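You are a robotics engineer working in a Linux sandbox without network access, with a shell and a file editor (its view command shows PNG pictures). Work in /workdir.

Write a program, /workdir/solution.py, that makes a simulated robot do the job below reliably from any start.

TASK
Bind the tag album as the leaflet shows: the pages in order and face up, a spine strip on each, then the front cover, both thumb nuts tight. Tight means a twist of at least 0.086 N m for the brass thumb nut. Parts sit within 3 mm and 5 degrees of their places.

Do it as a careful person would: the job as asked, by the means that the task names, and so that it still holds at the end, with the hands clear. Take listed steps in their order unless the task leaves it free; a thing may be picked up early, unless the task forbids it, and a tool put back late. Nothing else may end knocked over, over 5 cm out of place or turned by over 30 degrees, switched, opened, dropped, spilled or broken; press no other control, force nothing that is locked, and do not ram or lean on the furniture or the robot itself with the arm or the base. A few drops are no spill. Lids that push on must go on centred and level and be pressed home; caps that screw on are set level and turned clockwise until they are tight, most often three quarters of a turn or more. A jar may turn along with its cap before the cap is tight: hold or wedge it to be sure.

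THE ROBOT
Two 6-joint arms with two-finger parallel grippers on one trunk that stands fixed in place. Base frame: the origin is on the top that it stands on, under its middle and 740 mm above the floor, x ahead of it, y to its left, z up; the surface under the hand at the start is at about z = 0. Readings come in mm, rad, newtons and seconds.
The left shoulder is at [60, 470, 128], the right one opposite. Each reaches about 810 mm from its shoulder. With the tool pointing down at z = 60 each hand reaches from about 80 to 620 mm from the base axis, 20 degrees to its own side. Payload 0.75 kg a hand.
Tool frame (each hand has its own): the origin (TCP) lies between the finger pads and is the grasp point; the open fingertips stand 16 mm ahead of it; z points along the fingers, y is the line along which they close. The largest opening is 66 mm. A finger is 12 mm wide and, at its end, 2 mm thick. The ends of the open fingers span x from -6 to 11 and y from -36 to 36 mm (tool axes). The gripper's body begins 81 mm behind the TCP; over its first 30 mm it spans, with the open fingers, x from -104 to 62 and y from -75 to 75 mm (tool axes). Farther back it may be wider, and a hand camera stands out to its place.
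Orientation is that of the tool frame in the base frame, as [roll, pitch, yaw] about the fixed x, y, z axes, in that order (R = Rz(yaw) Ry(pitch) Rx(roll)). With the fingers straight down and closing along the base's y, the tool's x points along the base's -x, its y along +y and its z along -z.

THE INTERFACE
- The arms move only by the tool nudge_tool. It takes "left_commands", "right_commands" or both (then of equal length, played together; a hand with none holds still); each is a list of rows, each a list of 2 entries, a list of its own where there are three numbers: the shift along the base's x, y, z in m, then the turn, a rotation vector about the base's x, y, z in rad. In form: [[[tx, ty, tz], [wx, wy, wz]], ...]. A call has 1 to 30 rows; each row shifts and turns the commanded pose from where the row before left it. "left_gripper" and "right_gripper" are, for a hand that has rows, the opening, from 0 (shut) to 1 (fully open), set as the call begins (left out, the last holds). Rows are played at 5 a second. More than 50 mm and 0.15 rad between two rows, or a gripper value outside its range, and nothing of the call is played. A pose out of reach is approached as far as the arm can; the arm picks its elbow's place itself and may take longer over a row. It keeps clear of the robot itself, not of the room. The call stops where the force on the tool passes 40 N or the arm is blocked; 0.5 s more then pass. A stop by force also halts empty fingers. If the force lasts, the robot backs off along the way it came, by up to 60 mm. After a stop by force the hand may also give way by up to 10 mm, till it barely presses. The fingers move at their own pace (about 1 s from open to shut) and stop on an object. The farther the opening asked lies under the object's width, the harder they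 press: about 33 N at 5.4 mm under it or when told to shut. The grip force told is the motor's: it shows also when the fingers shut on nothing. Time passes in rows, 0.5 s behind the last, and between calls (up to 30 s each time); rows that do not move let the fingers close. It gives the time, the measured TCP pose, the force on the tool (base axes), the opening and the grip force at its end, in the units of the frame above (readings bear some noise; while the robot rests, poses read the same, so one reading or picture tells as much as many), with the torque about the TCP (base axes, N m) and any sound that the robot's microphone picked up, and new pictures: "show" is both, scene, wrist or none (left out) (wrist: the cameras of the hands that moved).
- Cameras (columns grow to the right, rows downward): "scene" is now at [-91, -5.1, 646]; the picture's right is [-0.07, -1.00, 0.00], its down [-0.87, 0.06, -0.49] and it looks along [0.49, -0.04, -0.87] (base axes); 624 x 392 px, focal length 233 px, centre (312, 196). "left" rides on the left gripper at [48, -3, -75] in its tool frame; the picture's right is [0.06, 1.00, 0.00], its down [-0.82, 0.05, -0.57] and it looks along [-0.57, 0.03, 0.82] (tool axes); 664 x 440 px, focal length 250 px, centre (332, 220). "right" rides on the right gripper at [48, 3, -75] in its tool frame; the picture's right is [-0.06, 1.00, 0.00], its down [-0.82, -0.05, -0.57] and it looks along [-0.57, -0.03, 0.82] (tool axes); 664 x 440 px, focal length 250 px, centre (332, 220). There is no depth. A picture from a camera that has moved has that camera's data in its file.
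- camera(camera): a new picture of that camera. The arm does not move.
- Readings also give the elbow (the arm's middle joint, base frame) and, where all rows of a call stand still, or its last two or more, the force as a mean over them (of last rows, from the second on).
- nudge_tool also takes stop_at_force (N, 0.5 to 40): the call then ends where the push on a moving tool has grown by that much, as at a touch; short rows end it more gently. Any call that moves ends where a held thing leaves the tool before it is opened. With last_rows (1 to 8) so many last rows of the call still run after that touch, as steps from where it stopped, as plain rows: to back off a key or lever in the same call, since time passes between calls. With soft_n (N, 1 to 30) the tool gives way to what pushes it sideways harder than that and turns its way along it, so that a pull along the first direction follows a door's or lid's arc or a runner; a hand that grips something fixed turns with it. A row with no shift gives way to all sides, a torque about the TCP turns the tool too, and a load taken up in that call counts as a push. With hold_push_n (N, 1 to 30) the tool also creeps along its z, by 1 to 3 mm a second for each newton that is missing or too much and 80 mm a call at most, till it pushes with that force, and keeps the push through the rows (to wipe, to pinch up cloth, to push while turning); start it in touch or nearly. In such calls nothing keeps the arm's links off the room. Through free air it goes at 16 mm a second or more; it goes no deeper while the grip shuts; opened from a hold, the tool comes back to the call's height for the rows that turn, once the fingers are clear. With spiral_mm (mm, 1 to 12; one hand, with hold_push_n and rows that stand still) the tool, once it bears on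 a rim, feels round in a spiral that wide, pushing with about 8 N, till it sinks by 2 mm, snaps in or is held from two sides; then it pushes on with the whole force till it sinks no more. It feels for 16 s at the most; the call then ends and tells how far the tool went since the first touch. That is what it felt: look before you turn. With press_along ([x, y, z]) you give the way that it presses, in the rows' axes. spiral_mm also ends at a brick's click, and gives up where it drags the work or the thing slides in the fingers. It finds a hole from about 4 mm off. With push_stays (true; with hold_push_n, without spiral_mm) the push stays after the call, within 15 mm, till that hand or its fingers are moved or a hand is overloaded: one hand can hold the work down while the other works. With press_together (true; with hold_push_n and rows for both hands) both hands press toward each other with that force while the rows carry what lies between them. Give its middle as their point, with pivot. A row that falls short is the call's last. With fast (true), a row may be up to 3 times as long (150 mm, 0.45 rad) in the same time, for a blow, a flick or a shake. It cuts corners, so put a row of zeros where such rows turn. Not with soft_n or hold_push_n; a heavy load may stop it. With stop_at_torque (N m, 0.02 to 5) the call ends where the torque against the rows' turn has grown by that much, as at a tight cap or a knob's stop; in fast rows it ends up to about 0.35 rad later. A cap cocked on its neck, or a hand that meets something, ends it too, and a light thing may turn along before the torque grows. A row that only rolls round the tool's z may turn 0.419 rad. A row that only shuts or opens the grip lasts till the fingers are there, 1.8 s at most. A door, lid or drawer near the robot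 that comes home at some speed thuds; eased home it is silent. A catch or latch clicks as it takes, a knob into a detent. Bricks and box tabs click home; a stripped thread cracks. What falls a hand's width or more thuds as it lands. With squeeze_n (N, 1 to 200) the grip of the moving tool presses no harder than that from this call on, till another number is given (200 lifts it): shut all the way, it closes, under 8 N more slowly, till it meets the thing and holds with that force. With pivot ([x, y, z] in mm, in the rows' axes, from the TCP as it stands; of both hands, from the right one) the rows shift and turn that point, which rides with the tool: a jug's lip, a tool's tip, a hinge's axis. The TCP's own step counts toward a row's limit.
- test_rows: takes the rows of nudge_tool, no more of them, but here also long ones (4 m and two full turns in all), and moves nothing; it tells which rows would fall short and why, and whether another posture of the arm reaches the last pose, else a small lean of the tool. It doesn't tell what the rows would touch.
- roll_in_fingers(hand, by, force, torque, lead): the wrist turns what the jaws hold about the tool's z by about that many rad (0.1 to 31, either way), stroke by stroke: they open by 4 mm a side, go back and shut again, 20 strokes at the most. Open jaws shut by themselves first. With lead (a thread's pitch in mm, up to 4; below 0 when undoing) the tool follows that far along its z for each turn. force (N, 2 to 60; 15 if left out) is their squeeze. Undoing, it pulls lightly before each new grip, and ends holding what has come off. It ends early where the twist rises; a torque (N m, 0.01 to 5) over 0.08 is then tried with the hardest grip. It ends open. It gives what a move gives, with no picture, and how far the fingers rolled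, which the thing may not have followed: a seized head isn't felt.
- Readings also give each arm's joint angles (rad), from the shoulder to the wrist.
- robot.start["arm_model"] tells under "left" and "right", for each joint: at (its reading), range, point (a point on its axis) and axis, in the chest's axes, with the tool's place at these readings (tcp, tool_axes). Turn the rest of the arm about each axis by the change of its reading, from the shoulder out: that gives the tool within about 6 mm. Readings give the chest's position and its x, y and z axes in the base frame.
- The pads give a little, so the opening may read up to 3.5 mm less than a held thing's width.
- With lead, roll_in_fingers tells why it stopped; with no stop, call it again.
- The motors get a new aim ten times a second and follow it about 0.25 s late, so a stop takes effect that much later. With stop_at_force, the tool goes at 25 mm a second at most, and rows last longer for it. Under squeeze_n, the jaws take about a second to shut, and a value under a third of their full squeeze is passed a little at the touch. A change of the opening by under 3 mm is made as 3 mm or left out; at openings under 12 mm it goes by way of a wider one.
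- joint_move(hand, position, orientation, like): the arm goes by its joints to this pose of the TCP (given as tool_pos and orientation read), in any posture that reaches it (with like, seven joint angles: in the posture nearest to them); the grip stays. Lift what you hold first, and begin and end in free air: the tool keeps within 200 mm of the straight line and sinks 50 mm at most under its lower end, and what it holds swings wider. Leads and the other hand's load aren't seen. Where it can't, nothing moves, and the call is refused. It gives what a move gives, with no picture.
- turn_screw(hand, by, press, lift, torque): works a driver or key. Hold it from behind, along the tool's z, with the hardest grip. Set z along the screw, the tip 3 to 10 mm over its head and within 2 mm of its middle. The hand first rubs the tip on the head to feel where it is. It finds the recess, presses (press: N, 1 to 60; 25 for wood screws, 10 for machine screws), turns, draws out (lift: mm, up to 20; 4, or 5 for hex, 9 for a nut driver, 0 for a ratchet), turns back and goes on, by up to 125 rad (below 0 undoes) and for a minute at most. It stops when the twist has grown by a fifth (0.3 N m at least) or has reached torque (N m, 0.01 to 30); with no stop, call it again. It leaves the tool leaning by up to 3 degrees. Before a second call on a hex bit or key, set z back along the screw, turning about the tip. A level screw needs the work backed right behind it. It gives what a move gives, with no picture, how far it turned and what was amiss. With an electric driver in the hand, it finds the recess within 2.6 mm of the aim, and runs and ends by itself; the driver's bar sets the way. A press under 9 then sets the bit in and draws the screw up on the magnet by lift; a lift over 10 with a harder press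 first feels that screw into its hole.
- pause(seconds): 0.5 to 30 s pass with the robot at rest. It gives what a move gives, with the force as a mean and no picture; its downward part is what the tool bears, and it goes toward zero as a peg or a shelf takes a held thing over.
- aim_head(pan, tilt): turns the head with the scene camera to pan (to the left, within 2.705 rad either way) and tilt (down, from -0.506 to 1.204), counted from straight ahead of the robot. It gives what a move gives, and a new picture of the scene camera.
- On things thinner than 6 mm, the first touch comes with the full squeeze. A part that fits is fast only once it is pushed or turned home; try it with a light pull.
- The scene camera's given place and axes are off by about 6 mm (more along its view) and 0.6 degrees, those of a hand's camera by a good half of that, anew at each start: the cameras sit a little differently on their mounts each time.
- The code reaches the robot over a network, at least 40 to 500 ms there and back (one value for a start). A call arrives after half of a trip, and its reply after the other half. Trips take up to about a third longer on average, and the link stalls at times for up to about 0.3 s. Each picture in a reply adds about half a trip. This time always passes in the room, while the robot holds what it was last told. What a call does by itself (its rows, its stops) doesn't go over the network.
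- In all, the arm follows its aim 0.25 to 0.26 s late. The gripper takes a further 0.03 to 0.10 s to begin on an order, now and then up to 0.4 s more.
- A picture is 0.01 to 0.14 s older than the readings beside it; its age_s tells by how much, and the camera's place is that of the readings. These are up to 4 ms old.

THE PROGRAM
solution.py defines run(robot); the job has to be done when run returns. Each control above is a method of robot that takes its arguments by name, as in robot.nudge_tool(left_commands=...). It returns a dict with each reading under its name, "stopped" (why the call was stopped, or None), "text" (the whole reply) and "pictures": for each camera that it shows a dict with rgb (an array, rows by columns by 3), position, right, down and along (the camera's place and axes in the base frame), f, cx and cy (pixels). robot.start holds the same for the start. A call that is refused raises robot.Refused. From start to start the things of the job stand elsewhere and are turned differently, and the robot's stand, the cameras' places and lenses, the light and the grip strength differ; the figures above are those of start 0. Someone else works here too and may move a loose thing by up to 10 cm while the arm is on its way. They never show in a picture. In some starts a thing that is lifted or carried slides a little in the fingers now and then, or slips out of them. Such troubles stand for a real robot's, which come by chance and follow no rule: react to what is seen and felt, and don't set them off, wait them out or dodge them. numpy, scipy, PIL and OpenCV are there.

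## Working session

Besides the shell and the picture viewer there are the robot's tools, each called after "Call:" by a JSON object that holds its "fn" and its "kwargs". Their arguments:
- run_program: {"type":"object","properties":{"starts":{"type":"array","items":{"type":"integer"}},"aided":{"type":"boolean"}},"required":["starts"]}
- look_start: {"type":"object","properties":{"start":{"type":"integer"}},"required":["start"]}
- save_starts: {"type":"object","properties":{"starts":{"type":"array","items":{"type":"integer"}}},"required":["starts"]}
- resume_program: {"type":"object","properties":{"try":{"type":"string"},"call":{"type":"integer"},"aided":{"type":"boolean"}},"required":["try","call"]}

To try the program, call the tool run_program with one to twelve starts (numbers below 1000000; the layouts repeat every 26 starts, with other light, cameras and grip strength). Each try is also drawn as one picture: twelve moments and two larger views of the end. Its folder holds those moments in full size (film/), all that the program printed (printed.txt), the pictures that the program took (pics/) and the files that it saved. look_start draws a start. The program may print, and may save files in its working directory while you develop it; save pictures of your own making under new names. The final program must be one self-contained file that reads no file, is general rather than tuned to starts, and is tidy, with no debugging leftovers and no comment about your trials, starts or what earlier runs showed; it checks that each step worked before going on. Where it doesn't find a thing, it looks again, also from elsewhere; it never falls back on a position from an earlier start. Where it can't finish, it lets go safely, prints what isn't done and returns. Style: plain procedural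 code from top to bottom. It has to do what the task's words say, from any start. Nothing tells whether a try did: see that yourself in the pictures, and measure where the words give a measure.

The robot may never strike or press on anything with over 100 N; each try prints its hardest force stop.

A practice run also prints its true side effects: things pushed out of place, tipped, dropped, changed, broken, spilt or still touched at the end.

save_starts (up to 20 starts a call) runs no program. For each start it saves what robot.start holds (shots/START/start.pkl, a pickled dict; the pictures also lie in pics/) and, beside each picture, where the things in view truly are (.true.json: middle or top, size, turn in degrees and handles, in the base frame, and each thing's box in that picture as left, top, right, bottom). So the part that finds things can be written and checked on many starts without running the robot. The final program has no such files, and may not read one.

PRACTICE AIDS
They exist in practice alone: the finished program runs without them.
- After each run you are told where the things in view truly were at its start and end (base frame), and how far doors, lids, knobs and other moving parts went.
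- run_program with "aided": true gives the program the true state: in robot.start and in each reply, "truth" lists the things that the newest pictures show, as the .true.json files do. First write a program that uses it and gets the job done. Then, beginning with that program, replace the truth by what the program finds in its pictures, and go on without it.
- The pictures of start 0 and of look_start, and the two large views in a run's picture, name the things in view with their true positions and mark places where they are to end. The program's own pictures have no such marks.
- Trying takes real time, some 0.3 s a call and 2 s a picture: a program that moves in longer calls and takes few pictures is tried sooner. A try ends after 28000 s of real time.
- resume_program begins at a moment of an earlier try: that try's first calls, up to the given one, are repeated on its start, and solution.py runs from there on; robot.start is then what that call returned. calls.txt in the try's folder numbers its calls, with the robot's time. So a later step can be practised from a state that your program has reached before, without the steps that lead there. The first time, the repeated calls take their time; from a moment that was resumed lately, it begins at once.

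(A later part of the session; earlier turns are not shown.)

View /workdir/runs/030_start1/film.png

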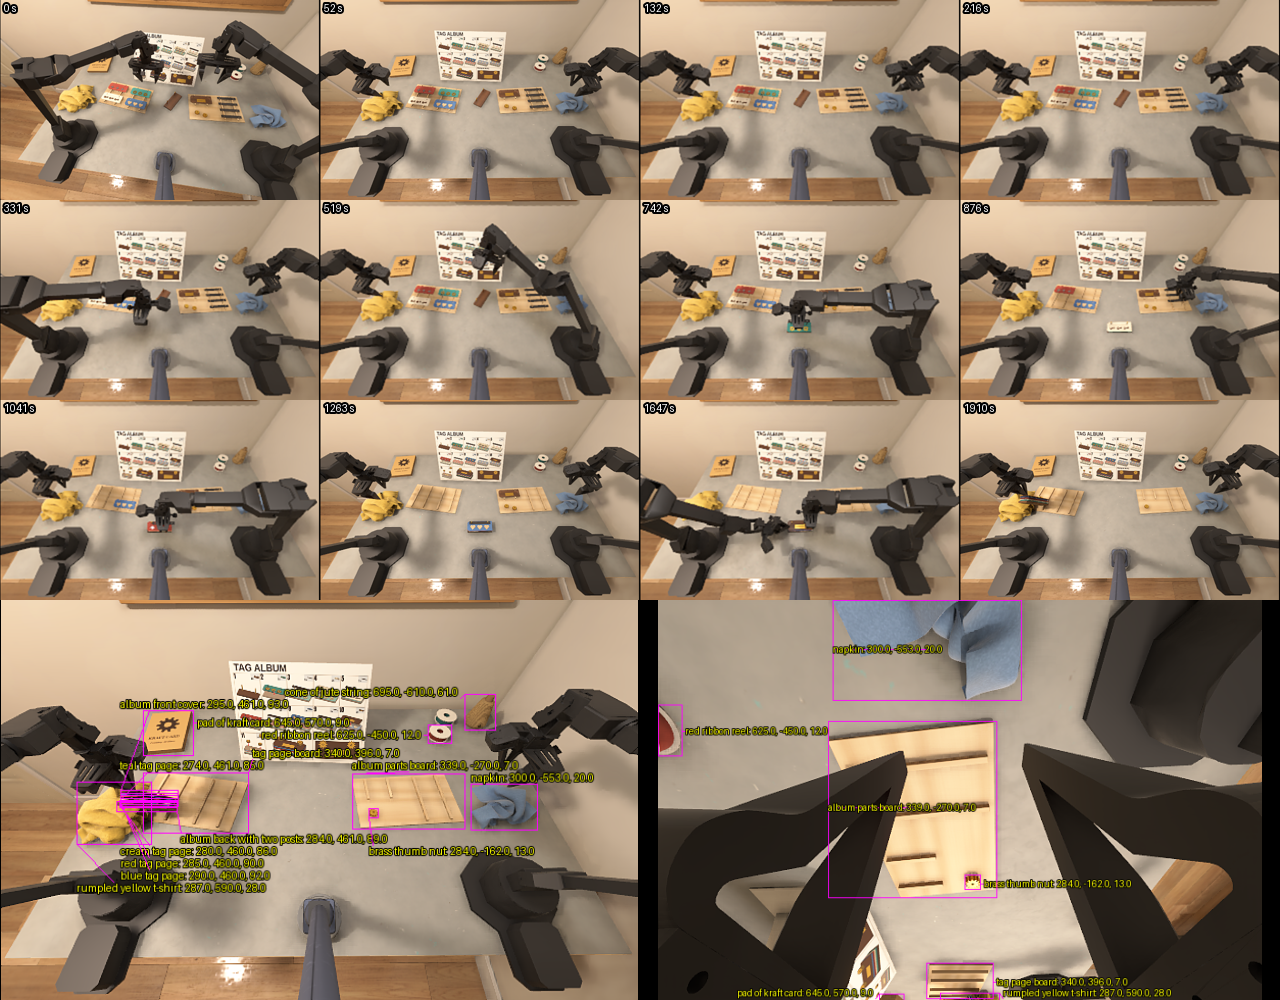

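```bash
cd /workdir && grep -v "  nut\| fit \|offsets" runs/030_start1/dev.txt | sed -n 1,75p | cut -c1-200
```

```text
[1] aim_head {'pan': 0, 'tilt': 1.0} None 
[1] == set_up_album []
[9] mount left (48.3 -4.4 -78.5 | -35.14 0.17 86.40) [ 0.08 -0.12 -0.04  5.24]
[12] mount right (45.0 1.3 -72.0 | -35.16 -0.19 93.48) [ 0.08 -0.13 -0.05  5.42]
[14] survey back [(341, -15), (377, -189)]
[16]   posts [1.68 0.  ] [-0.02 -0.6   0.  ] 0.00
[16]   posts [1.68 0.  ] [-0.98  0.67  0.  ] -0.00
[16]   posts [1.68 0.  ] [-0.15 -0.87 -0.  ] -0.00
[16]   posts [1.34 0.  ] [-4.31 -3.73  0.  ] 0.00
[16]   measure back [(352.2 -13.8 7.3 | 0.32 -0.54 -22.58) 0.84]
[18]   posts [1.65 1.23] [ 0.   -0.03  0.  ] 0.17
[18]   posts [1.64 1.22] [-1.18 -0.09 -0.  ] 0.15
[18]   posts [1.63 1.22] [-1.13 -0.14  0.  ] 0.17
[18]   posts [1.63 0.43] [-4.56 -1.26 -0.  ] -1.06
[18]   measure back [(354.3 -16.3 5.5 | 0.57 -1.25 -22.93) 0.92]
[20]   posts [1.4  1.52] [ 0.68 -0.24  0.  ] 0.12
[20]   posts [1.4  1.51] [-0.76 -0.48 -0.  ] 0.14
[20]   posts [1.41 1.49] [-2.4  -0.33 -0.  ] -0.15
[20]   posts [1.44 0.62] [-4.66 -0.94 -0.  ] -0.71
[20]   measure back [(354.8 -17.6 4.1 | 0.78 -1.49 -23.35) 0.90]
[22]   posts [1.27 1.67] [1.22 0.42 0.  ] 0.36
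[22]   posts [1.27 1.68] [1.08 0.26 0.  ] 0.35
[22]   posts [1.27 1.68] [1.06 0.28 0.  ] 0.29
[22]   posts [1.07 0.73] [-4.81 -2.06  0.  ] -1.22
[22]   measure back [(342.2 -18.9 9.9 | 0.86 -0.50 -23.51) 0.93]
[24]   posts [1.61 1.4 ] [ 0.7   0.02 -0.  ] 0.12
[24]   posts [1.61 1.4 ] [0.82 0.15 0.  ] 0.08
[24]   posts [1.6 1.4] [-1.88  0.11 -0.  ] 0.09
[24]   posts [1.55 1.26] [-4.49  0.16 -0.  ] -0.12
[24]   measure back [(346.6 -21.9 9.7 | -0.26 1.87 -29.35) 0.96]
[26]   posts [1.63 1.5 ] [ 0.06 -0.27  0.  ] 0.27
[26]   posts [1.64 1.49] [ 0.04 -0.06  0.  ] 0.29
[26]   posts [1.63 1.49] [ 0.06 -0.08  0.  ] 0.29
[26]   posts [1.63 1.18] [-4.41 -0.04  0.  ] 0.12
[26]   measure back [(348.0 -20.0 9.1 | -0.74 0.36 -30.32) 1.00]
[31]   descend True z 19.0 [ 0.47  0.23 -0.1 ] [ 0.48 -0.26  0.13] F [-3.4, -6.3, 1.0]
[32]    before grip album back with two posts [353.0, -18.0, 23.0] -30.0 (345.9 -17.7 19.1 | 179.45 -0.02 -30.37)
[33]    opening 53.3
[34] nudge_tool {} stopped in row 7 (right hand): the held thing left the tool; the commanded pose is now the measured one 
[34] pick TROUBLE the right arm was stopped: stopped in row 7 (right hand): the held thing left the tool; the commanded pose is now the measured one
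[34] set_up_album TROUBLE the right arm was stopped: stopped in row 7 (right hand): the held thing left the tool; the commanded pose is now the measured one
[37] == set_up_album []
[41] mount left (48.4 -4.7 -78.6 | -35.18 0.31 86.30) [-0.    0.    0.   -0.06]
[44] mount right (45.1 1.5 -72.0 | -35.20 -0.30 93.54) [-0.    0.    0.   -0.01]
[49] survey back [(338, -15), (377, -189)]
[86] find TROUBLE the back is not to be seen
[86] set_up_album TROUBLE the back is not to be seen
[87] == set_up_album []
[91] mount left (48.4 -4.9 -78.4 | -35.21 0.41 86.25) [ 0.08 -0.12 -0.04  5.3 ]
[94] mount right (45.1 1.7 -72.0 | -35.24 -0.38 93.59) [ 0.08 -0.13 -0.05  5.44]
[97]   posts [1.64 1.3 ] [-1.19 -0.02  0.  ] -0.03
[97]   posts [1.64 1.3 ] [-1.16 -0.02 -0.  ] -0.03
[97]   posts [1.64 1.29] [-1.19 -0.02  0.  ] -0.03
[97]   posts [1.63 0.83] [-4.17 -0.43  0.  ] -0.29
[97]   measure back [(347.6 -19.6 9.7 | -0.13 0.68 -30.02) 0.93]
[99]   posts [1.36 1.59] [ 0.54 -0.06  0.  ] 0.08
[99]   posts [1.36 1.59] [ 0.65 -0.14  0.  ] 0.01
[99]   posts [1.36 1.59] [ 0.69 -0.14  0.  ] 0.08
[99]   posts [1.38 1.03] [-4.18 -0.61  0.  ] -0.99
[99]   measure back [(346.3 -19.2 8.4 | 0.31 0.12 -30.23) 0.97]
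[101]   posts [1.64 1.67] [-1.33 -0.93  0.  ] 1.27
[101]   posts [1.63 1.68] [-1.03 -0.85 -0.  ] 1.17
[101]   posts [1.64 1.67] [-1.09 -0.82 -0.  ] 1.18
[101]   posts [1.37 0.88] [-4.44 -2.43  0.  ] 0.04
[101]   measure back [(347.9 -19.1 6.5 | -0.80 2.20 -29.97) 0.95]
[103] set_up_album TROUBLE the right arm fell short
[105] == set_up_album []
[109] mount left (48.4 -5.0 -78.4 | -35.24 0.47 86.20) [-0.    0.   -0.   -0.12]
[112] mount right (45.1 1.8 -71.9 | -35.26 -0.43 93.62) [-0.    0.   -0.    0.01]
[117] survey back [(338, -15), (377, -189)]
[154] find TROUBLE the back is not to be seen
[154] set_up_album TROUBLE the back is not to be seen
[155] == set_up_album []
[159] mount left (48.4 -5.1 -78.4 | -35.25 0.52 86.17) [ 0.08 -0.12 -0.04  5.29]
[162] mount right (45.2 1.8 -72.0 | -35.28 -0.46 93.65) [ 0.08 -0.13 -0.04  5.35]
```

```bash
cd /workdir && grep -v "  nut\| fit \|offsets\|  measure" runs/030_start7/dev.txt | cut -c1-175 | awk 'NR<32 || /TROUBLE|stopped|MOVED|==|before grip|CHECK/' | head -120
```

```text
[1] aim_head {'pan': 0, 'tilt': 1.0} None 
[1] == set_up_album []
[9] mount left (48.4 -4.9 -78.1 | -35.13 0.14 86.35) [ 0.11 -0.18 -0.07  5.05]
[12] mount right (48.0 4.7 -72.6 | -35.13 -0.09 93.53) [ 0.11 -0.14 -0.03  5.18]
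[14] survey back [(320, 132), (386, -105)]
[16]   posts [1.42 1.07] [ 0.12 -1.8   0.  ] -0.94
[16]   posts [1.12 0.32] [ 4.29  1.75 -0.  ] -0.55
[16]   posts [1.41 1.07] [ 0.01 -1.31  0.  ] -0.88
[16]   posts [1.41 0.75] [-4.57 -0.65  0.  ] -0.41
[19]   posts [1.5 1.2] [ 0.08  0.31 -0.  ] 0.18
[19]   posts [1.47 1.18] [4.08 1.53 0.  ] 0.18
[19]   posts [1.5 1.2] [0.04 0.8  0.  ] 0.15
[19]   posts [1.5 1.2] [ 0.01  0.82 -0.  ] 0.18
[21]   posts [1.56 1.44] [-0.67  0.1   0.  ] 0.44
[21]   posts [1.5  1.41] [4.55 1.01 0.  ] 0.35
[21]   posts [1.55 1.42] [-0.51  1.02  0.  ] 0.39
[21]   posts [1.55 1.42] [-0.52  1.03 -0.  ] 0.41
[23]   posts [1.46 1.38] [ 0.96 -0.27  0.  ] -0.06
[23]   posts [1.38 1.37] [ 4.2  -0.29  0.  ] 0.06
[23]   posts [1.47 1.38] [0.48 0.11 0.  ] -0.03
[23]   posts [1.49 1.38] [-1.13  0.19  0.  ] 0.08
[25]   posts [1.36 1.11] [ 0.36 -0.24  0.  ] -0.06
[25]   posts [0.56 1.08] [ 4.68 -2.3   0.  ] 1.32
[25]   posts [1.36 1.11] [0.44 0.   0.  ] -0.09
[25]   posts [1.36 1.11] [ 0.45 -0.04  0.  ] -0.06
[27]   posts [1.74 1.51] [-1.55 -0.8   0.  ] 0.30
[27]   posts [1.69 1.16] [ 4.2  -0.74  0.  ] 0.29
[27]   posts [1.73 1.51] [-0.96 -0.49 -0.  ] 0.21
[27]   posts [1.73 1.5 ] [-0.92 -0.48  0.  ] 0.20
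[29]   posts [1.49 1.31] [-0.05  0.13  0.  ] 0.06
[29]   posts [1.28 1.27] [ 4.5  -0.79  0.  ] 0.17
[37]    before grip album back with two posts [320.0, 139.0, 23.0] 157.0 (327.4 137.2 18.7 | -179.93 0.06 -23.06)
[40] nudge_tool {} stopped in row 22 (left hand): the held thing left the tool; the commanded pose is now the measured one 
[40] set_up_album TROUBLE the left arm was stopped: stopped in row 22 (left hand): the held thing left the tool; the commanded pose is now the measured one
[43] == set_up_album []
[93] find TROUBLE the back is not to be seen
[93] set_up_album TROUBLE the back is not to be seen
[94] == set_up_album []
[161]    before grip album back with two posts [261.0, 67.0, 23.0] -150.0 (268.0 67.0 16.7 | 179.95 -0.28 31.16)
[193] == bind [teal page 0]
[206]    before grip teal tag page [388.0, 290.0, 17.0] -90.0 (395.8 288.6 31.2 | 179.95 -0.20 90.34)
[232] CHECK ('teal page', 0) True (154.1 -0.3 9.0 | 0.00 0.00 -90.08)
[232] == bind [strip 1]
[246]    before grip black spine strip [270.0, -254.0, 16.0] -91.0 (276.4 -253.0 25.2 | -179.46 -0.28 -89.91)
[271] CHECK ('strip', 1) True (153.5 -2.1 9.0 | 0.00 0.00 -90.61)
[271] == bind [cream page 2]
[285]    before grip cream tag page [302.0, 450.0, 17.0] -90.0 (308.3 448.1 31.2 | -179.92 -0.09 90.61)
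[318] CHECK ('cream page', 2) True (154.3 0.5 9.0 | 0.00 0.00 -89.99)
[318] == bind [strip 3]
[335]    before grip black spine strip [312.0, -254.0, 16.0] -91.0 (319.0 -252.8 25.1 | 179.91 -0.14 -90.61)
[360] CHECK ('strip', 3) True (153.5 -1.3 9.0 | 0.00 0.00 -89.93)
[360] == bind [red page 4]
[374]    before grip red tag page [388.0, 450.0, 17.0] -90.0 (395.0 449.3 31.0 | -179.83 -0.07 90.93)
[377] nudge_tool {} stopped in row 17 (left hand): the held thing left the tool; the commanded pose is now the measured one 
[377] bind TROUBLE the left arm was stopped: stopped in row 17 (left hand): the held thing left the tool; the commanded pose is now the measured one
[380] == regain_album []
[385] CHECK ('red page', 4) False (153.4 -1.4 9.0 | 0.00 0.00 -90.05)
[385] == bind [red page 4]
[407]    before grip red tag page [238.0, 206.0, 10.0] -90.0 (242.5 202.4 26.1 | 163.66 0.01 89.98)
[409] nudge_tool {} stopped in row 6 (left hand): the held thing left the tool; the commanded pose is now the measured one 
[409] pick TROUBLE the left arm was stopped: stopped in row 6 (left hand): the held thing left the tool; the commanded pose is now the measured one
[409] bind TROUBLE the left arm was stopped: stopped in row 6 (left hand): the held thing left the tool; the commanded pose is now the measured one
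[412] == regain_album []
[417] CHECK ('red page', 4) False (153.5 -1.5 9.0 | 0.00 0.00 -90.09)
[417] == bind [red page 4]
[433]    before grip red tag page [240.0, 208.0, 10.0] -88.0 (244.6 204.8 26.2 | 163.35 0.05 92.48)
[436] nudge_tool {} stopped in row 3 (left hand): the held thing left the tool; the commanded pose is now the measured one 
[436] bind TROUBLE the left arm was stopped: stopped in row 3 (left hand): the held thing left the tool; the commanded pose is now the measured one
[439] == regain_album []
[444] CHECK ('red page', 4) False (153.2 -1.2 9.0 | 0.00 0.00 -90.01)
[444] == bind [red page 4]
[462]    before grip red tag page [250.0, 213.0, 11.0] -79.0 (255.3 209.4 27.1 | 161.53 0.14 101.36)
[464] nudge_tool {} stopped in row 6 (left hand): the held thing left the tool; the commanded pose is now the measured one 
[464] pick TROUBLE the left arm was stopped: stopped in row 6 (left hand): the held thing left the tool; the commanded pose is now the measured one
[464] bind TROUBLE the left arm was stopped: stopped in row 6 (left hand): the held thing left the tool; the commanded pose is now the measured one
[467] == regain_album []
[472] CHECK ('red page', 4) False (153.4 -1.3 9.0 | 0.00 0.00 -90.22)
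[472] == bind [red page 4]
[487]    before grip red tag page [254.0, 212.0, 12.0] -81.0 (258.4 208.3 28.2 | 159.25 0.36 99.48)
[490] nudge_tool {} stopped in row 7 (left hand): the held thing left the tool; the commanded pose is now the measured one 
[490] bind TROUBLE the left arm was stopped: stopped in row 7 (left hand): the held thing left the tool; the commanded pose is now the measured one
[493] == regain_album []
[498] CHECK ('red page', 4) False (153.4 -1.4 9.0 | 0.00 0.00 -90.07)
[498] == bind [red page 4]
[520]    before grip red tag page [233.0, 163.0, 3.0] -83.0 (241.2 159.8 17.0 | 179.63 0.35 98.43)
[550] CHECK ('red page', 4) True (154.0 0.3 9.0 | 0.00 0.00 -89.51)
[550] == bind [strip 5]
[564]    before grip black spine strip [354.0, -255.0, 16.0] -91.0 (360.7 -253.7 25.8 | -179.96 0.14 -90.99)
[592] CHECK ('strip', 5) True (153.3 -0.8 9.0 | 0.00 0.00 -89.62)
[592] == bind [blue page 6]
[607]    before grip blue tag page [302.0, 290.0, 17.0] -89.0 (309.8 287.6 29.6 | 179.91 0.09 91.13)
[632] CHECK ('blue page', 6) True (153.9 0.8 9.0 | 0.00 0.00 -89.48)
[632] == bind [strip 7]
[647]    before grip black spine strip [396.0, -256.0, 16.0] -91.0 (402.4 -255.3 27.0 | 179.86 0.25 -90.87)
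[694] CHECK ('strip', 7) True (154.2 0.2 9.0 | 0.00 0.00 -89.34)
[694] == bind [cover 8]
[707]    before grip album front cover [378.0, -95.0, 16.0] -91.0 (385.9 -93.3 28.2 | -179.81 0.03 -90.38)
[710] nudge_tool {} stopped in row 8 (right hand): the held thing left the tool; the commanded pose is now the measured one 
[710] bind TROUBLE the right arm was stopped: stopped in row 8 (right hand): the held thing left the tool; the commanded pose is now the measured one
[713] == regain_album []
[720] CHECK ('cover', 8) False (154.8 1.8 9.0 | 0.00 0.00 -89.29)
[720] == bind [cover 8]
[747]    before grip album front cover [229.0, -44.0, 6.0] -91.0 (236.1 -46.0 19.9 | -174.53 1.82 -89.95)
[786] CHECK ('cover', 8) True (154.3 0.6 9.0 | 0.00 0.00 -89.40)
[786] == set_nut [1]
[800]    before grip brass thumb nut [284.0, -136.0, 13.0] -24.0 (291.5 -137.0 23.8 | -179.57 0.01 -98.63)
[826] CHECK (1,) True (155.7 2.6 9.0 | 0.00 0.00 -89.17)
[826] == tighten [1]
[1024] nudge_tool {'stop_at_torque': 0.16} stopped in row 6 (right hand): the torque grew by the amount asked; the commanded pose is now the measured one 
[1041] nudge_tool {'stop_at_torque': 0.16} stopped in row 3 (right hand): the torque grew by the amount asked; the commanded pose is now the measured one 
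[1048] MOVED album back with two posts [121.0, 65.0, 92.0] -105.0 [293.0, 454.0, 84.0] -48.0 62
[1048] MOVED teal tag page [120.0, 66.0, 82.0] -104.0 [284.0, 454.0, 79.0] -47.0 62
[1048] MOVED cream tag page [121.0, 66.0, 88.0] -104.0 [289.0, 454.0, 82.0] -47.0 62
[1048] MOVED red tag page [121.0, 65.0, 94.0] -105.0 [295.0, 454.0, 85.0] -48.0 62
[1048] MOVED blue tag page [120.0, 63.0, 99.0] -104.0 [300.0, 453.0, 87.0] -47.0 62
[1048] MOVED album front cover [122.0, 63.0, 104.0] -104.0 [304.0, 454.0, 90.0] -48.0 62
[1048] MOVED tag page board [345.0, 370.0, 7.0] -90.0 [340.0, 411.0, 7.0] -89.0 0
[1051] CHECK (1,) False (155.7 2.6 9.0 | 0.00 0.00 -89.17)
[1053] == regain_album []
[1054] MOVED album back with two posts [293.0, 455.0, 86.0] -49.0 [203.0, 345.0, 26.0] -9.0 3
```

```bash
cd /workdir && awk '/== set_nut \[1\]/{p=1} p' runs/030_start6/dev.txt | grep -v " fit \|  measure" | cut -c1-175 | awk '!/  nut /{print; n=0} /  nut /{if(n++<1)print}' | head -150
```

```text
[460] == set_nut [1]
[463] survey nut [(290, -270), (290, -204), (290, 411), (233, 453), (206, 489), (377, 471)]
[465]   nut [(297.3 -278.5 23.0 | -0.60 0.53 -105.54) 0.99]
[472]   descend True z 24.0 [ 0.26 -0.13  0.98] [-0.07 -0.28  0.03] F [0.5, 1.1, 1.9]
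[473]    before grip brass thumb nut [312.0, -336.0, 13.0] -83.0 (296.6 -274.3 22.8 | 179.74 0.14 -75.66)
[474]    opening 0.0
[474] pick TROUBLE the nut is not in the hand
[474] set_nut TROUBLE the nut is not in the hand
[477] == regain_album []
[482] CHECK (1,) False (163.6 -2.5 9.0 | 0.00 0.00 -90.23)
[482] == set_nut [1]
[484]   nut [(298.7 -216.9 23.6 | -0.83 0.92 -105.38) 1.00]
[496]   descend True z 24.0 [1.27 0.93 1.88] [ 0.61 -0.06 -0.17] F [-1.2, -1.9, 1.6]
[497]    before grip brass thumb nut [297.0, -208.0, 13.0] -90.0 (295.8 -211.3 22.0 | 179.79 -0.58 -75.45)
[498]    opening 23.4
[504]   descend True z 71.1 [ 0.51 -0.2  -0.18] [ 0.14 -0.16 -0.12] F [-0.1, 1.2, 2.2]
[505]   nut [(179.8 -19.9 69.2 | -1.06 1.81 -90.04) 0.86]
[505]   held nut (2.7 0.1 1.8 | 179.22 -1.96 -0.08) opening 23.4 grip 15.6
[505]   posts [0.   1.75] [ 0.   -0.45  0.  ] 0.00
[520]   descend False z 56.1 [-0.25 -0.88 -6.29] [-0.56 -0.08 -0.01] F [-1.3, -0.1, 2.3]
[525]   descend True z 69.8 [-0.35 -0.37  0.03] [ 0.11  0.13 -0.02] F [0.1, -0.7, 1.6]
[526]   nut [(180.5 -20.0 68.4 | -1.08 0.70 -90.19) 0.89]
[526]   held nut (3.0 0.1 1.2 | 178.80 -0.80 -0.01) opening 23.4 grip 15.8
[526]   posts [0.   1.95] [ 0.42 -0.23  0.  ] 0.00
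[542]   descend False z 55.5 [-0.21 -0.54 -3.47] [-0.38 -0.09 -0.26] F [-0.6, -1.8, 0.7]
[546]   descend True z 69.2 [0.69 0.61 1.  ] [ 0.12 -0.39  0.23] F [-0.4, -2.0, -1.4]
[547]   nut [(179.4 -20.8 67.3 | -1.03 0.11 -90.39) 0.85]
[547]   held nut (3.0 0.1 0.8 | 179.37 -0.23 -0.07) opening 23.4 grip 15.9
[547]   posts [0.  0.9] [0.4  5.25 0.  ] 0.00
[559]   descend False z 55.1 [-0.15 -0.16 -3.73] [-0.16 -0.1  -0.23] F [-1.3, -0.6, 1.6]
[564]   descend True z 68.8 [-0.19  0.03  0.38] [ 0.05 -0.41  0.42] F [0.3, -0.5, 0.9]
[565]   nut [(185.3 -20.6 67.6 | -1.04 0.04 -90.53) 0.88]
[565]   held nut (3.1 0.1 0.7 | 179.37 -0.09 -0.12) opening 23.4 grip 15.9
[565]   posts [0.   0.84] [0.13 3.82 0.  ] 0.00
[577]   descend False z 55.0 [-0.72 -0.42 -3.72] [-0.55 -0.02  0.02] F [-1.5, -3.1, 1.0]
[578] set_nut TROUBLE the nut does not go onto its post
[586]   descend False z 55.0 [-1.07  1.63 -3.62] [ 0.21 -0.09  0.02] F [-2.0, -4.3, 0.3]
[589] == regain_album []
[593]   nut [(190.3 -45.4 54.3 | 0.07 0.15 -90.35) 0.76]
[593] CHECK (1,) True (172.7 -3.6 9.0 | 0.00 0.00 -88.97)
[593] == tighten [1]
[601]   descend True z 51.2 [-1.28 -0.06  0.53] [-0.11  0.23 -0.19] F [-0.3, -1.5, 1.9]
[607] hold [-1.7, 4.7, 11.4] [-1.37  1.31 -1.87]
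[610]   nut [(190.1 -45.3 54.3 | 0.12 0.09 -90.38) 0.77]
[621]   descend True z 60.5 [-0.33 -0.76  0.28] [-0.01  0.37 -0.2 ] F [1.0, 0.7, 1.7]
[622]   nut [(189.8 -45.6 54.3 | 0.12 0.15 -90.27) 0.74]
[624]   grip 0.0 (3.6 0.1 5.5 | 179.67 -0.15 -59.90) z 59.9 23.4 (189.8 -45.6 54.3 | 0.00 0.00 -90.27) [-0.3, 1.6, 9.2]
[624]    truth album back  [172.0, -1.0, 22.0] -89.0 0 [0.0, 45.0]
[624]    truth brass thumb [190.0, -42.0, 48.0] -105.0 0 [41.0, 55.0]
[628]   nut [(190.4 -45.9 54.1 | 0.13 0.12 -89.62) 0.74]
[632]   grip 2.1 (1.8 0.1 5.7 | 179.74 -0.44 -59.71) z 59.8 23.4 (190.4 -45.9 54.1 | 0.00 0.00 -89.62) [0.0, -0.1, 9.6]
[632]    truth album back  [172.0, -1.0, 23.0] -89.0 0 [0.0, 45.0]
[632]    truth brass thumb [190.0, -42.0, 48.0] 136.0 0 [41.0, 54.0]
[636]   nut [(191.0 -45.6 53.8 | 0.08 0.12 -89.25) 0.76]
[642]   grip 4.2 (4.2 -0.1 6.8 | 179.49 0.41 -60.32) z 60.7 23.4 (191.0 -45.6 53.8 | 0.00 0.00 -89.25) [-0.4, 0.4, 9.9]
[642]    truth album back  [173.0, -1.0, 22.0] -88.0 0 [0.0, 45.0]
[642]    truth brass thumb [191.0, -42.0, 47.0] 16.0 0 [41.0, 54.0]
[646]   nut [(191.5 -45.7 53.5 | 0.11 0.08 -89.33) 0.77]
[650]   grip 6.3 (1.9 -0.3 5.8 | 179.57 -0.18 -60.26) z 59.3 23.4 (191.5 -45.7 53.5 | 0.00 0.00 -89.33) [-0.3, 0.2, 9.9]
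[650]    truth album back  [173.0, -1.0, 23.0] -88.0 0 [0.0, 45.0]
[650]    truth brass thumb [191.0, -42.0, 47.0] -104.0 0 [41.0, 54.0]
[654]   nut [(193.2 -44.7 53.3 | 0.18 0.10 -88.91) 0.78]
[659]   grip 8.4 (2.1 0.1 5.6 | 179.80 -0.17 -59.94) z 58.8 23.4 (193.2 -44.7 53.3 | 0.00 0.00 -88.91) [1.2, 0.1, 9.3]
[659]    truth album back  [174.0, 0.0, 23.0] -87.0 0 [0.0, 45.0]
[659]    truth brass thumb [193.0, -42.0, 47.0] 137.0 0 [41.0, 54.0]
[663]   nut [(194.2 -44.6 53.0 | 0.11 0.10 -89.67) 0.80]
[667]   grip 10.5 (3.8 -0.5 6.3 | 179.49 -0.00 -60.10) z 59.4 23.4 (194.2 -44.6 53.0 | 0.00 0.00 -89.67) [-0.7, 0.3, 9.1]
[667]    truth album back  [174.0, 0.0, 22.0] -86.0 0 [0.0, 45.0]
[667]    truth brass thumb [194.0, -41.0, 47.0] 16.0 0 [40.0, 53.0]
[671]   nut [(193.9 -44.3 52.7 | 0.16 0.13 -89.41) 0.78]
[674]   grip 12.6 (2.8 -0.1 6.1 | 179.75 0.02 -60.02) z 58.8 23.4 (193.9 -44.3 52.7 | 0.00 0.00 -89.41) [0.1, -0.2, 9.4]
[674]    truth album back  [174.0, 0.0, 22.0] -86.0 0 [0.0, 45.0]
[674]    truth brass thumb [194.0, -41.0, 46.0] -104.0 0 [40.0, 53.0]
[678]   nut [(194.5 -44.3 52.5 | 0.11 0.13 -89.46) 0.76]
[680]   grip 14.7 (1.4 -0.1 6.4 | 179.57 0.39 -60.95) z 58.8 23.4 (194.5 -44.3 52.5 | 0.00 0.00 -89.46) [0.2, 0.0, 9.6]
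[680]    truth album back  [174.0, 0.0, 23.0] -86.0 0 [0.0, 45.0]
[680]    truth brass thumb [194.0, -41.0, 46.0] 136.0 0 [40.0, 53.0]
[684]   nut [(193.8 -44.8 52.2 | 0.12 0.13 -88.49) 0.76]
[688]   grip 16.7 (3.6 -0.1 6.5 | 179.63 0.07 -60.30) z 58.7 23.4 (193.8 -44.8 52.2 | 0.00 0.00 -88.49) [0.4, 0.2, 9.9]
[688]    truth album back  [174.0, 0.0, 22.0] -87.0 0 [0.0, 45.0]
[688]    truth brass thumb [194.0, -41.0, 46.0] 17.0 0 [39.0, 52.0]
[692]   nut [(194.3 -44.5 51.9 | 0.10 0.14 -89.49) 0.77]
[695]   grip 18.9 (2.0 -0.0 6.1 | 179.78 -0.13 -59.99) z 58.0 23.4 (194.3 -44.5 51.9 | 0.00 0.00 -89.49) [-0.5, -1.0, 9.0]
[695]    truth album back  [174.0, 0.0, 23.0] -86.0 0 [0.0, 45.0]
[695]    truth brass thumb [194.0, -41.0, 46.0] -104.0 0 [39.0, 52.0]
[699]   nut [(195.8 -43.9 51.7 | 0.12 0.15 -89.46) 0.77]
[703]   grip 21.0 (0.8 -0.3 6.7 | 179.86 -0.17 -60.55) z 58.4 23.1 (195.8 -43.9 51.7 | 0.00 0.00 -89.46) [-0.3, -0.3, 9.2]
[703]    truth album back  [175.0, 0.0, 22.0] -85.0 0 [0.0, 45.0]
[703]    truth brass thumb [195.0, -40.0, 45.0] 136.0 0 [39.0, 52.0]
[707]   nut [(196.3 -43.6 51.4 | 0.11 0.11 -89.16) 0.78]
[713]   grip 23.0 (3.3 -0.1 7.0 | 179.90 0.23 -59.77) z 58.4 23.4 (195.9 -43.6 51.4 | 0.00 0.00 -89.15) [0.6, -0.1, 8.5]
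[713]    truth album back  [175.0, 0.0, 22.0] -85.0 0 [0.0, 45.0]
[713]    truth brass thumb [196.0, -40.0, 45.0] 17.0 0 [39.0, 52.0]
[717]   nut [(196.7 -43.1 51.1 | 0.10 0.13 -90.11) 0.80]
[722]   grip 25.2 (2.6 0.0 7.1 | 179.40 -0.22 -59.84) z 58.3 23.4 (196.7 -43.1 51.1 | 0.00 0.00 -90.11) [0.4, 0.5, 9.1]
[722]    truth album back  [176.0, 1.0, 23.0] -85.0 0 [0.0, 45.0]
[722]    truth brass thumb [196.0, -40.0, 45.0] -104.0 0 [38.0, 51.0]
[726]   nut [(197.7 -42.4 50.9 | 0.12 0.16 -89.67) 0.75]
[731]   grip 27.2 (2.9 -0.1 6.2 | 179.74 -0.19 -60.21) z 57.1 23.4 (197.9 -42.5 50.9 | 0.00 0.00 -89.58) [1.0, 0.0, 9.0]
[731]    truth album back  [176.0, 1.0, 22.0] -84.0 0 [0.0, 45.0]
[731]    truth brass thumb [198.0, -39.0, 45.0] 136.0 0 [38.0, 51.0]
[735]   nut [(198.3 -42.1 50.6 | 0.13 0.15 -89.19) 0.71]
[741]   grip 29.3 (3.1 0.3 6.9 | 179.61 -0.27 -59.93) z 57.5 23.4 (198.0 -42.1 50.6 | 0.00 0.00 -89.18) [-0.2, 0.3, 10.6]
[741]    truth album back  [177.0, 1.0, 22.0] -84.0 0 [0.0, 45.0]
[741]    truth brass thumb [198.0, -39.0, 44.0] 17.0 0 [38.0, 51.0]
[745]   nut [(198.7 -41.9 50.3 | 0.13 0.14 -90.02) 0.76]
[750]   grip 31.4 (4.8 -0.2 7.2 | 179.46 0.20 -59.63) z 57.6 23.4 (198.4 -42.1 50.3 | 0.00 0.00 -90.14) [0.1, 1.6, 9.9]
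[750]    truth album back  [177.0, 1.0, 22.0] -84.0 0 [0.0, 45.0]
[750]    truth brass thumb [198.0, -39.0, 44.0] -104.0 0 [37.0, 50.0]
[754]   nut [(198.8 -42.0 50.1 | 0.14 0.15 -89.45) 0.74]
[759]   grip 33.5 (3.4 -0.2 6.7 | 179.58 -0.02 -60.45) z 56.8 23.4 (198.8 -41.8 50.1 | 0.00 0.00 -89.44) [-1.2, 0.5, 8.9]
[759]    truth album back  [177.0, 1.0, 22.0] -84.0 0 [0.0, 45.0]
[759]    truth brass thumb [199.0, -38.0, 44.0] 136.0 0 [37.0, 50.0]
[763]   nut [(199.3 -41.7 49.8 | 0.14 0.12 -89.44) 0.79]
[767]   grip 35.6 (2.5 -0.1 6.3 | 179.66 -0.15 -60.17) z 56.1 23.4 (199.3 -41.7 49.8 | 0.00 0.00 -89.44) [0.4, 1.1, 10.0]
[767]    truth album back  [177.0, 2.0, 22.0] -83.0 0 [0.0, 45.0]
[767]    truth brass thumb [199.0, -38.0, 43.0] 16.0 0 [37.0, 50.0]
[768] nudge_tool {'stop_at_torque': 0.16} stopped in row 17 (right hand): the torque grew by the amount asked; the commanded pose is now the measured one 
[779]   nut [(199.7 -41.1 49.5 | 0.19 0.12 -86.52) 0.76]
[784]   grip 37.7 (2.8 -0.4 4.9 | -179.71 -0.34 -60.42) z 54.4 23.4 (199.9 -41.1 49.5 | 0.00 0.00 -86.47) [-1.6, -1.0, 10.7]
[784]    truth album back  [178.0, 2.0, 22.0] -83.0 0 [0.0, 45.0]
[784]    truth brass thumb [200.0, -38.0, 43.0] -101.0 0 [37.0, 50.0]
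[785] nudge_tool {'stop_at_torque': 0.16} stopped in row 3 (right hand): the torque grew by the amount asked; the commanded pose is now the measured one 
[798]   nut [(199.3 -41.0 49.5 | 0.11 0.14 -100.03) 0.71]
[802]   grip 37.9 (4.2 0.3 5.3 | 179.93 -0.11 -58.31) z 54.8 23.4 (199.3 -41.0 49.5 | 0.00 0.00 -100.03) [2.0, 1.3, 12.2]
[802]    truth album back  [177.0, 2.0, 22.0] -83.0 0 [0.0, 45.0]
[802]    truth brass thumb [199.0, -38.0, 43.0] -114.0 0 [37.0, 50.0]
[803] nudge_tool {'stop_at_torque': 0.16} stopped in row 3 (right hand): the torque grew by the amount asked; the commanded pose is now the measured one 
[812] CHECK (1,) False (172.7 -3.6 9.0 | 0.00 0.00 -88.97)
[813] == regain_album []
[819] MOVED blue tag page [187.0, 4.0, 36.0] -83.0 [194.0, 8.0, 28.0] -71.0 87
[819] MOVED album front cover [189.0, 3.0, 41.0] -83.0 [199.0, 8.0, 29.0] -71.0 87
[826]   descend True z 19.0 [1.01 0.83 0.96] [-0.27  0.33  0.34] F [0.2, 1.8, 1.8]
[827]    before grip teal tag page [177.0, 2.0, 28.0] -71.0 (177.0 -0.6 17.8 | -179.65 0.23 -83.56)
[828] MOVED album front cover [199.0, 8.0, 29.0] -71.0 [191.0, 6.0, 29.0] -75.0 88
[828]    opening 37.8
[828] pick TROUBLE the back is not in the hand
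[828] regain_album TROUBLE the back is not in the hand
[832] == regain_album []
[838] survey cover [(400, -192), (170, 0), (400, -90)]
[877] find TROUBLE the cover is not to be seen
[880] CHECK (1,) False (178.4 -2.6 9.0 | 0.00 0.00 -83.23)
[880] == tighten [1]
[888]   descend True z 51.2 [-0.15  0.09  1.05] [-0.04 -0.06 -0.12] F [-0.6, -0.4, 2.6]
[900] hold [-0.5, -1.1, 2.3] [-1.32 -0.26 20.35]
[903] grip_nut TROUBLE the nut is not to be seen on its post
[903] tighten TROUBLE the nut is not to be seen on its post
[909] == regain_album []
[915] survey cover [(400, -192), (176, -15), (400, -87)]
[954] find TROUBLE the cover is not to be seen
```

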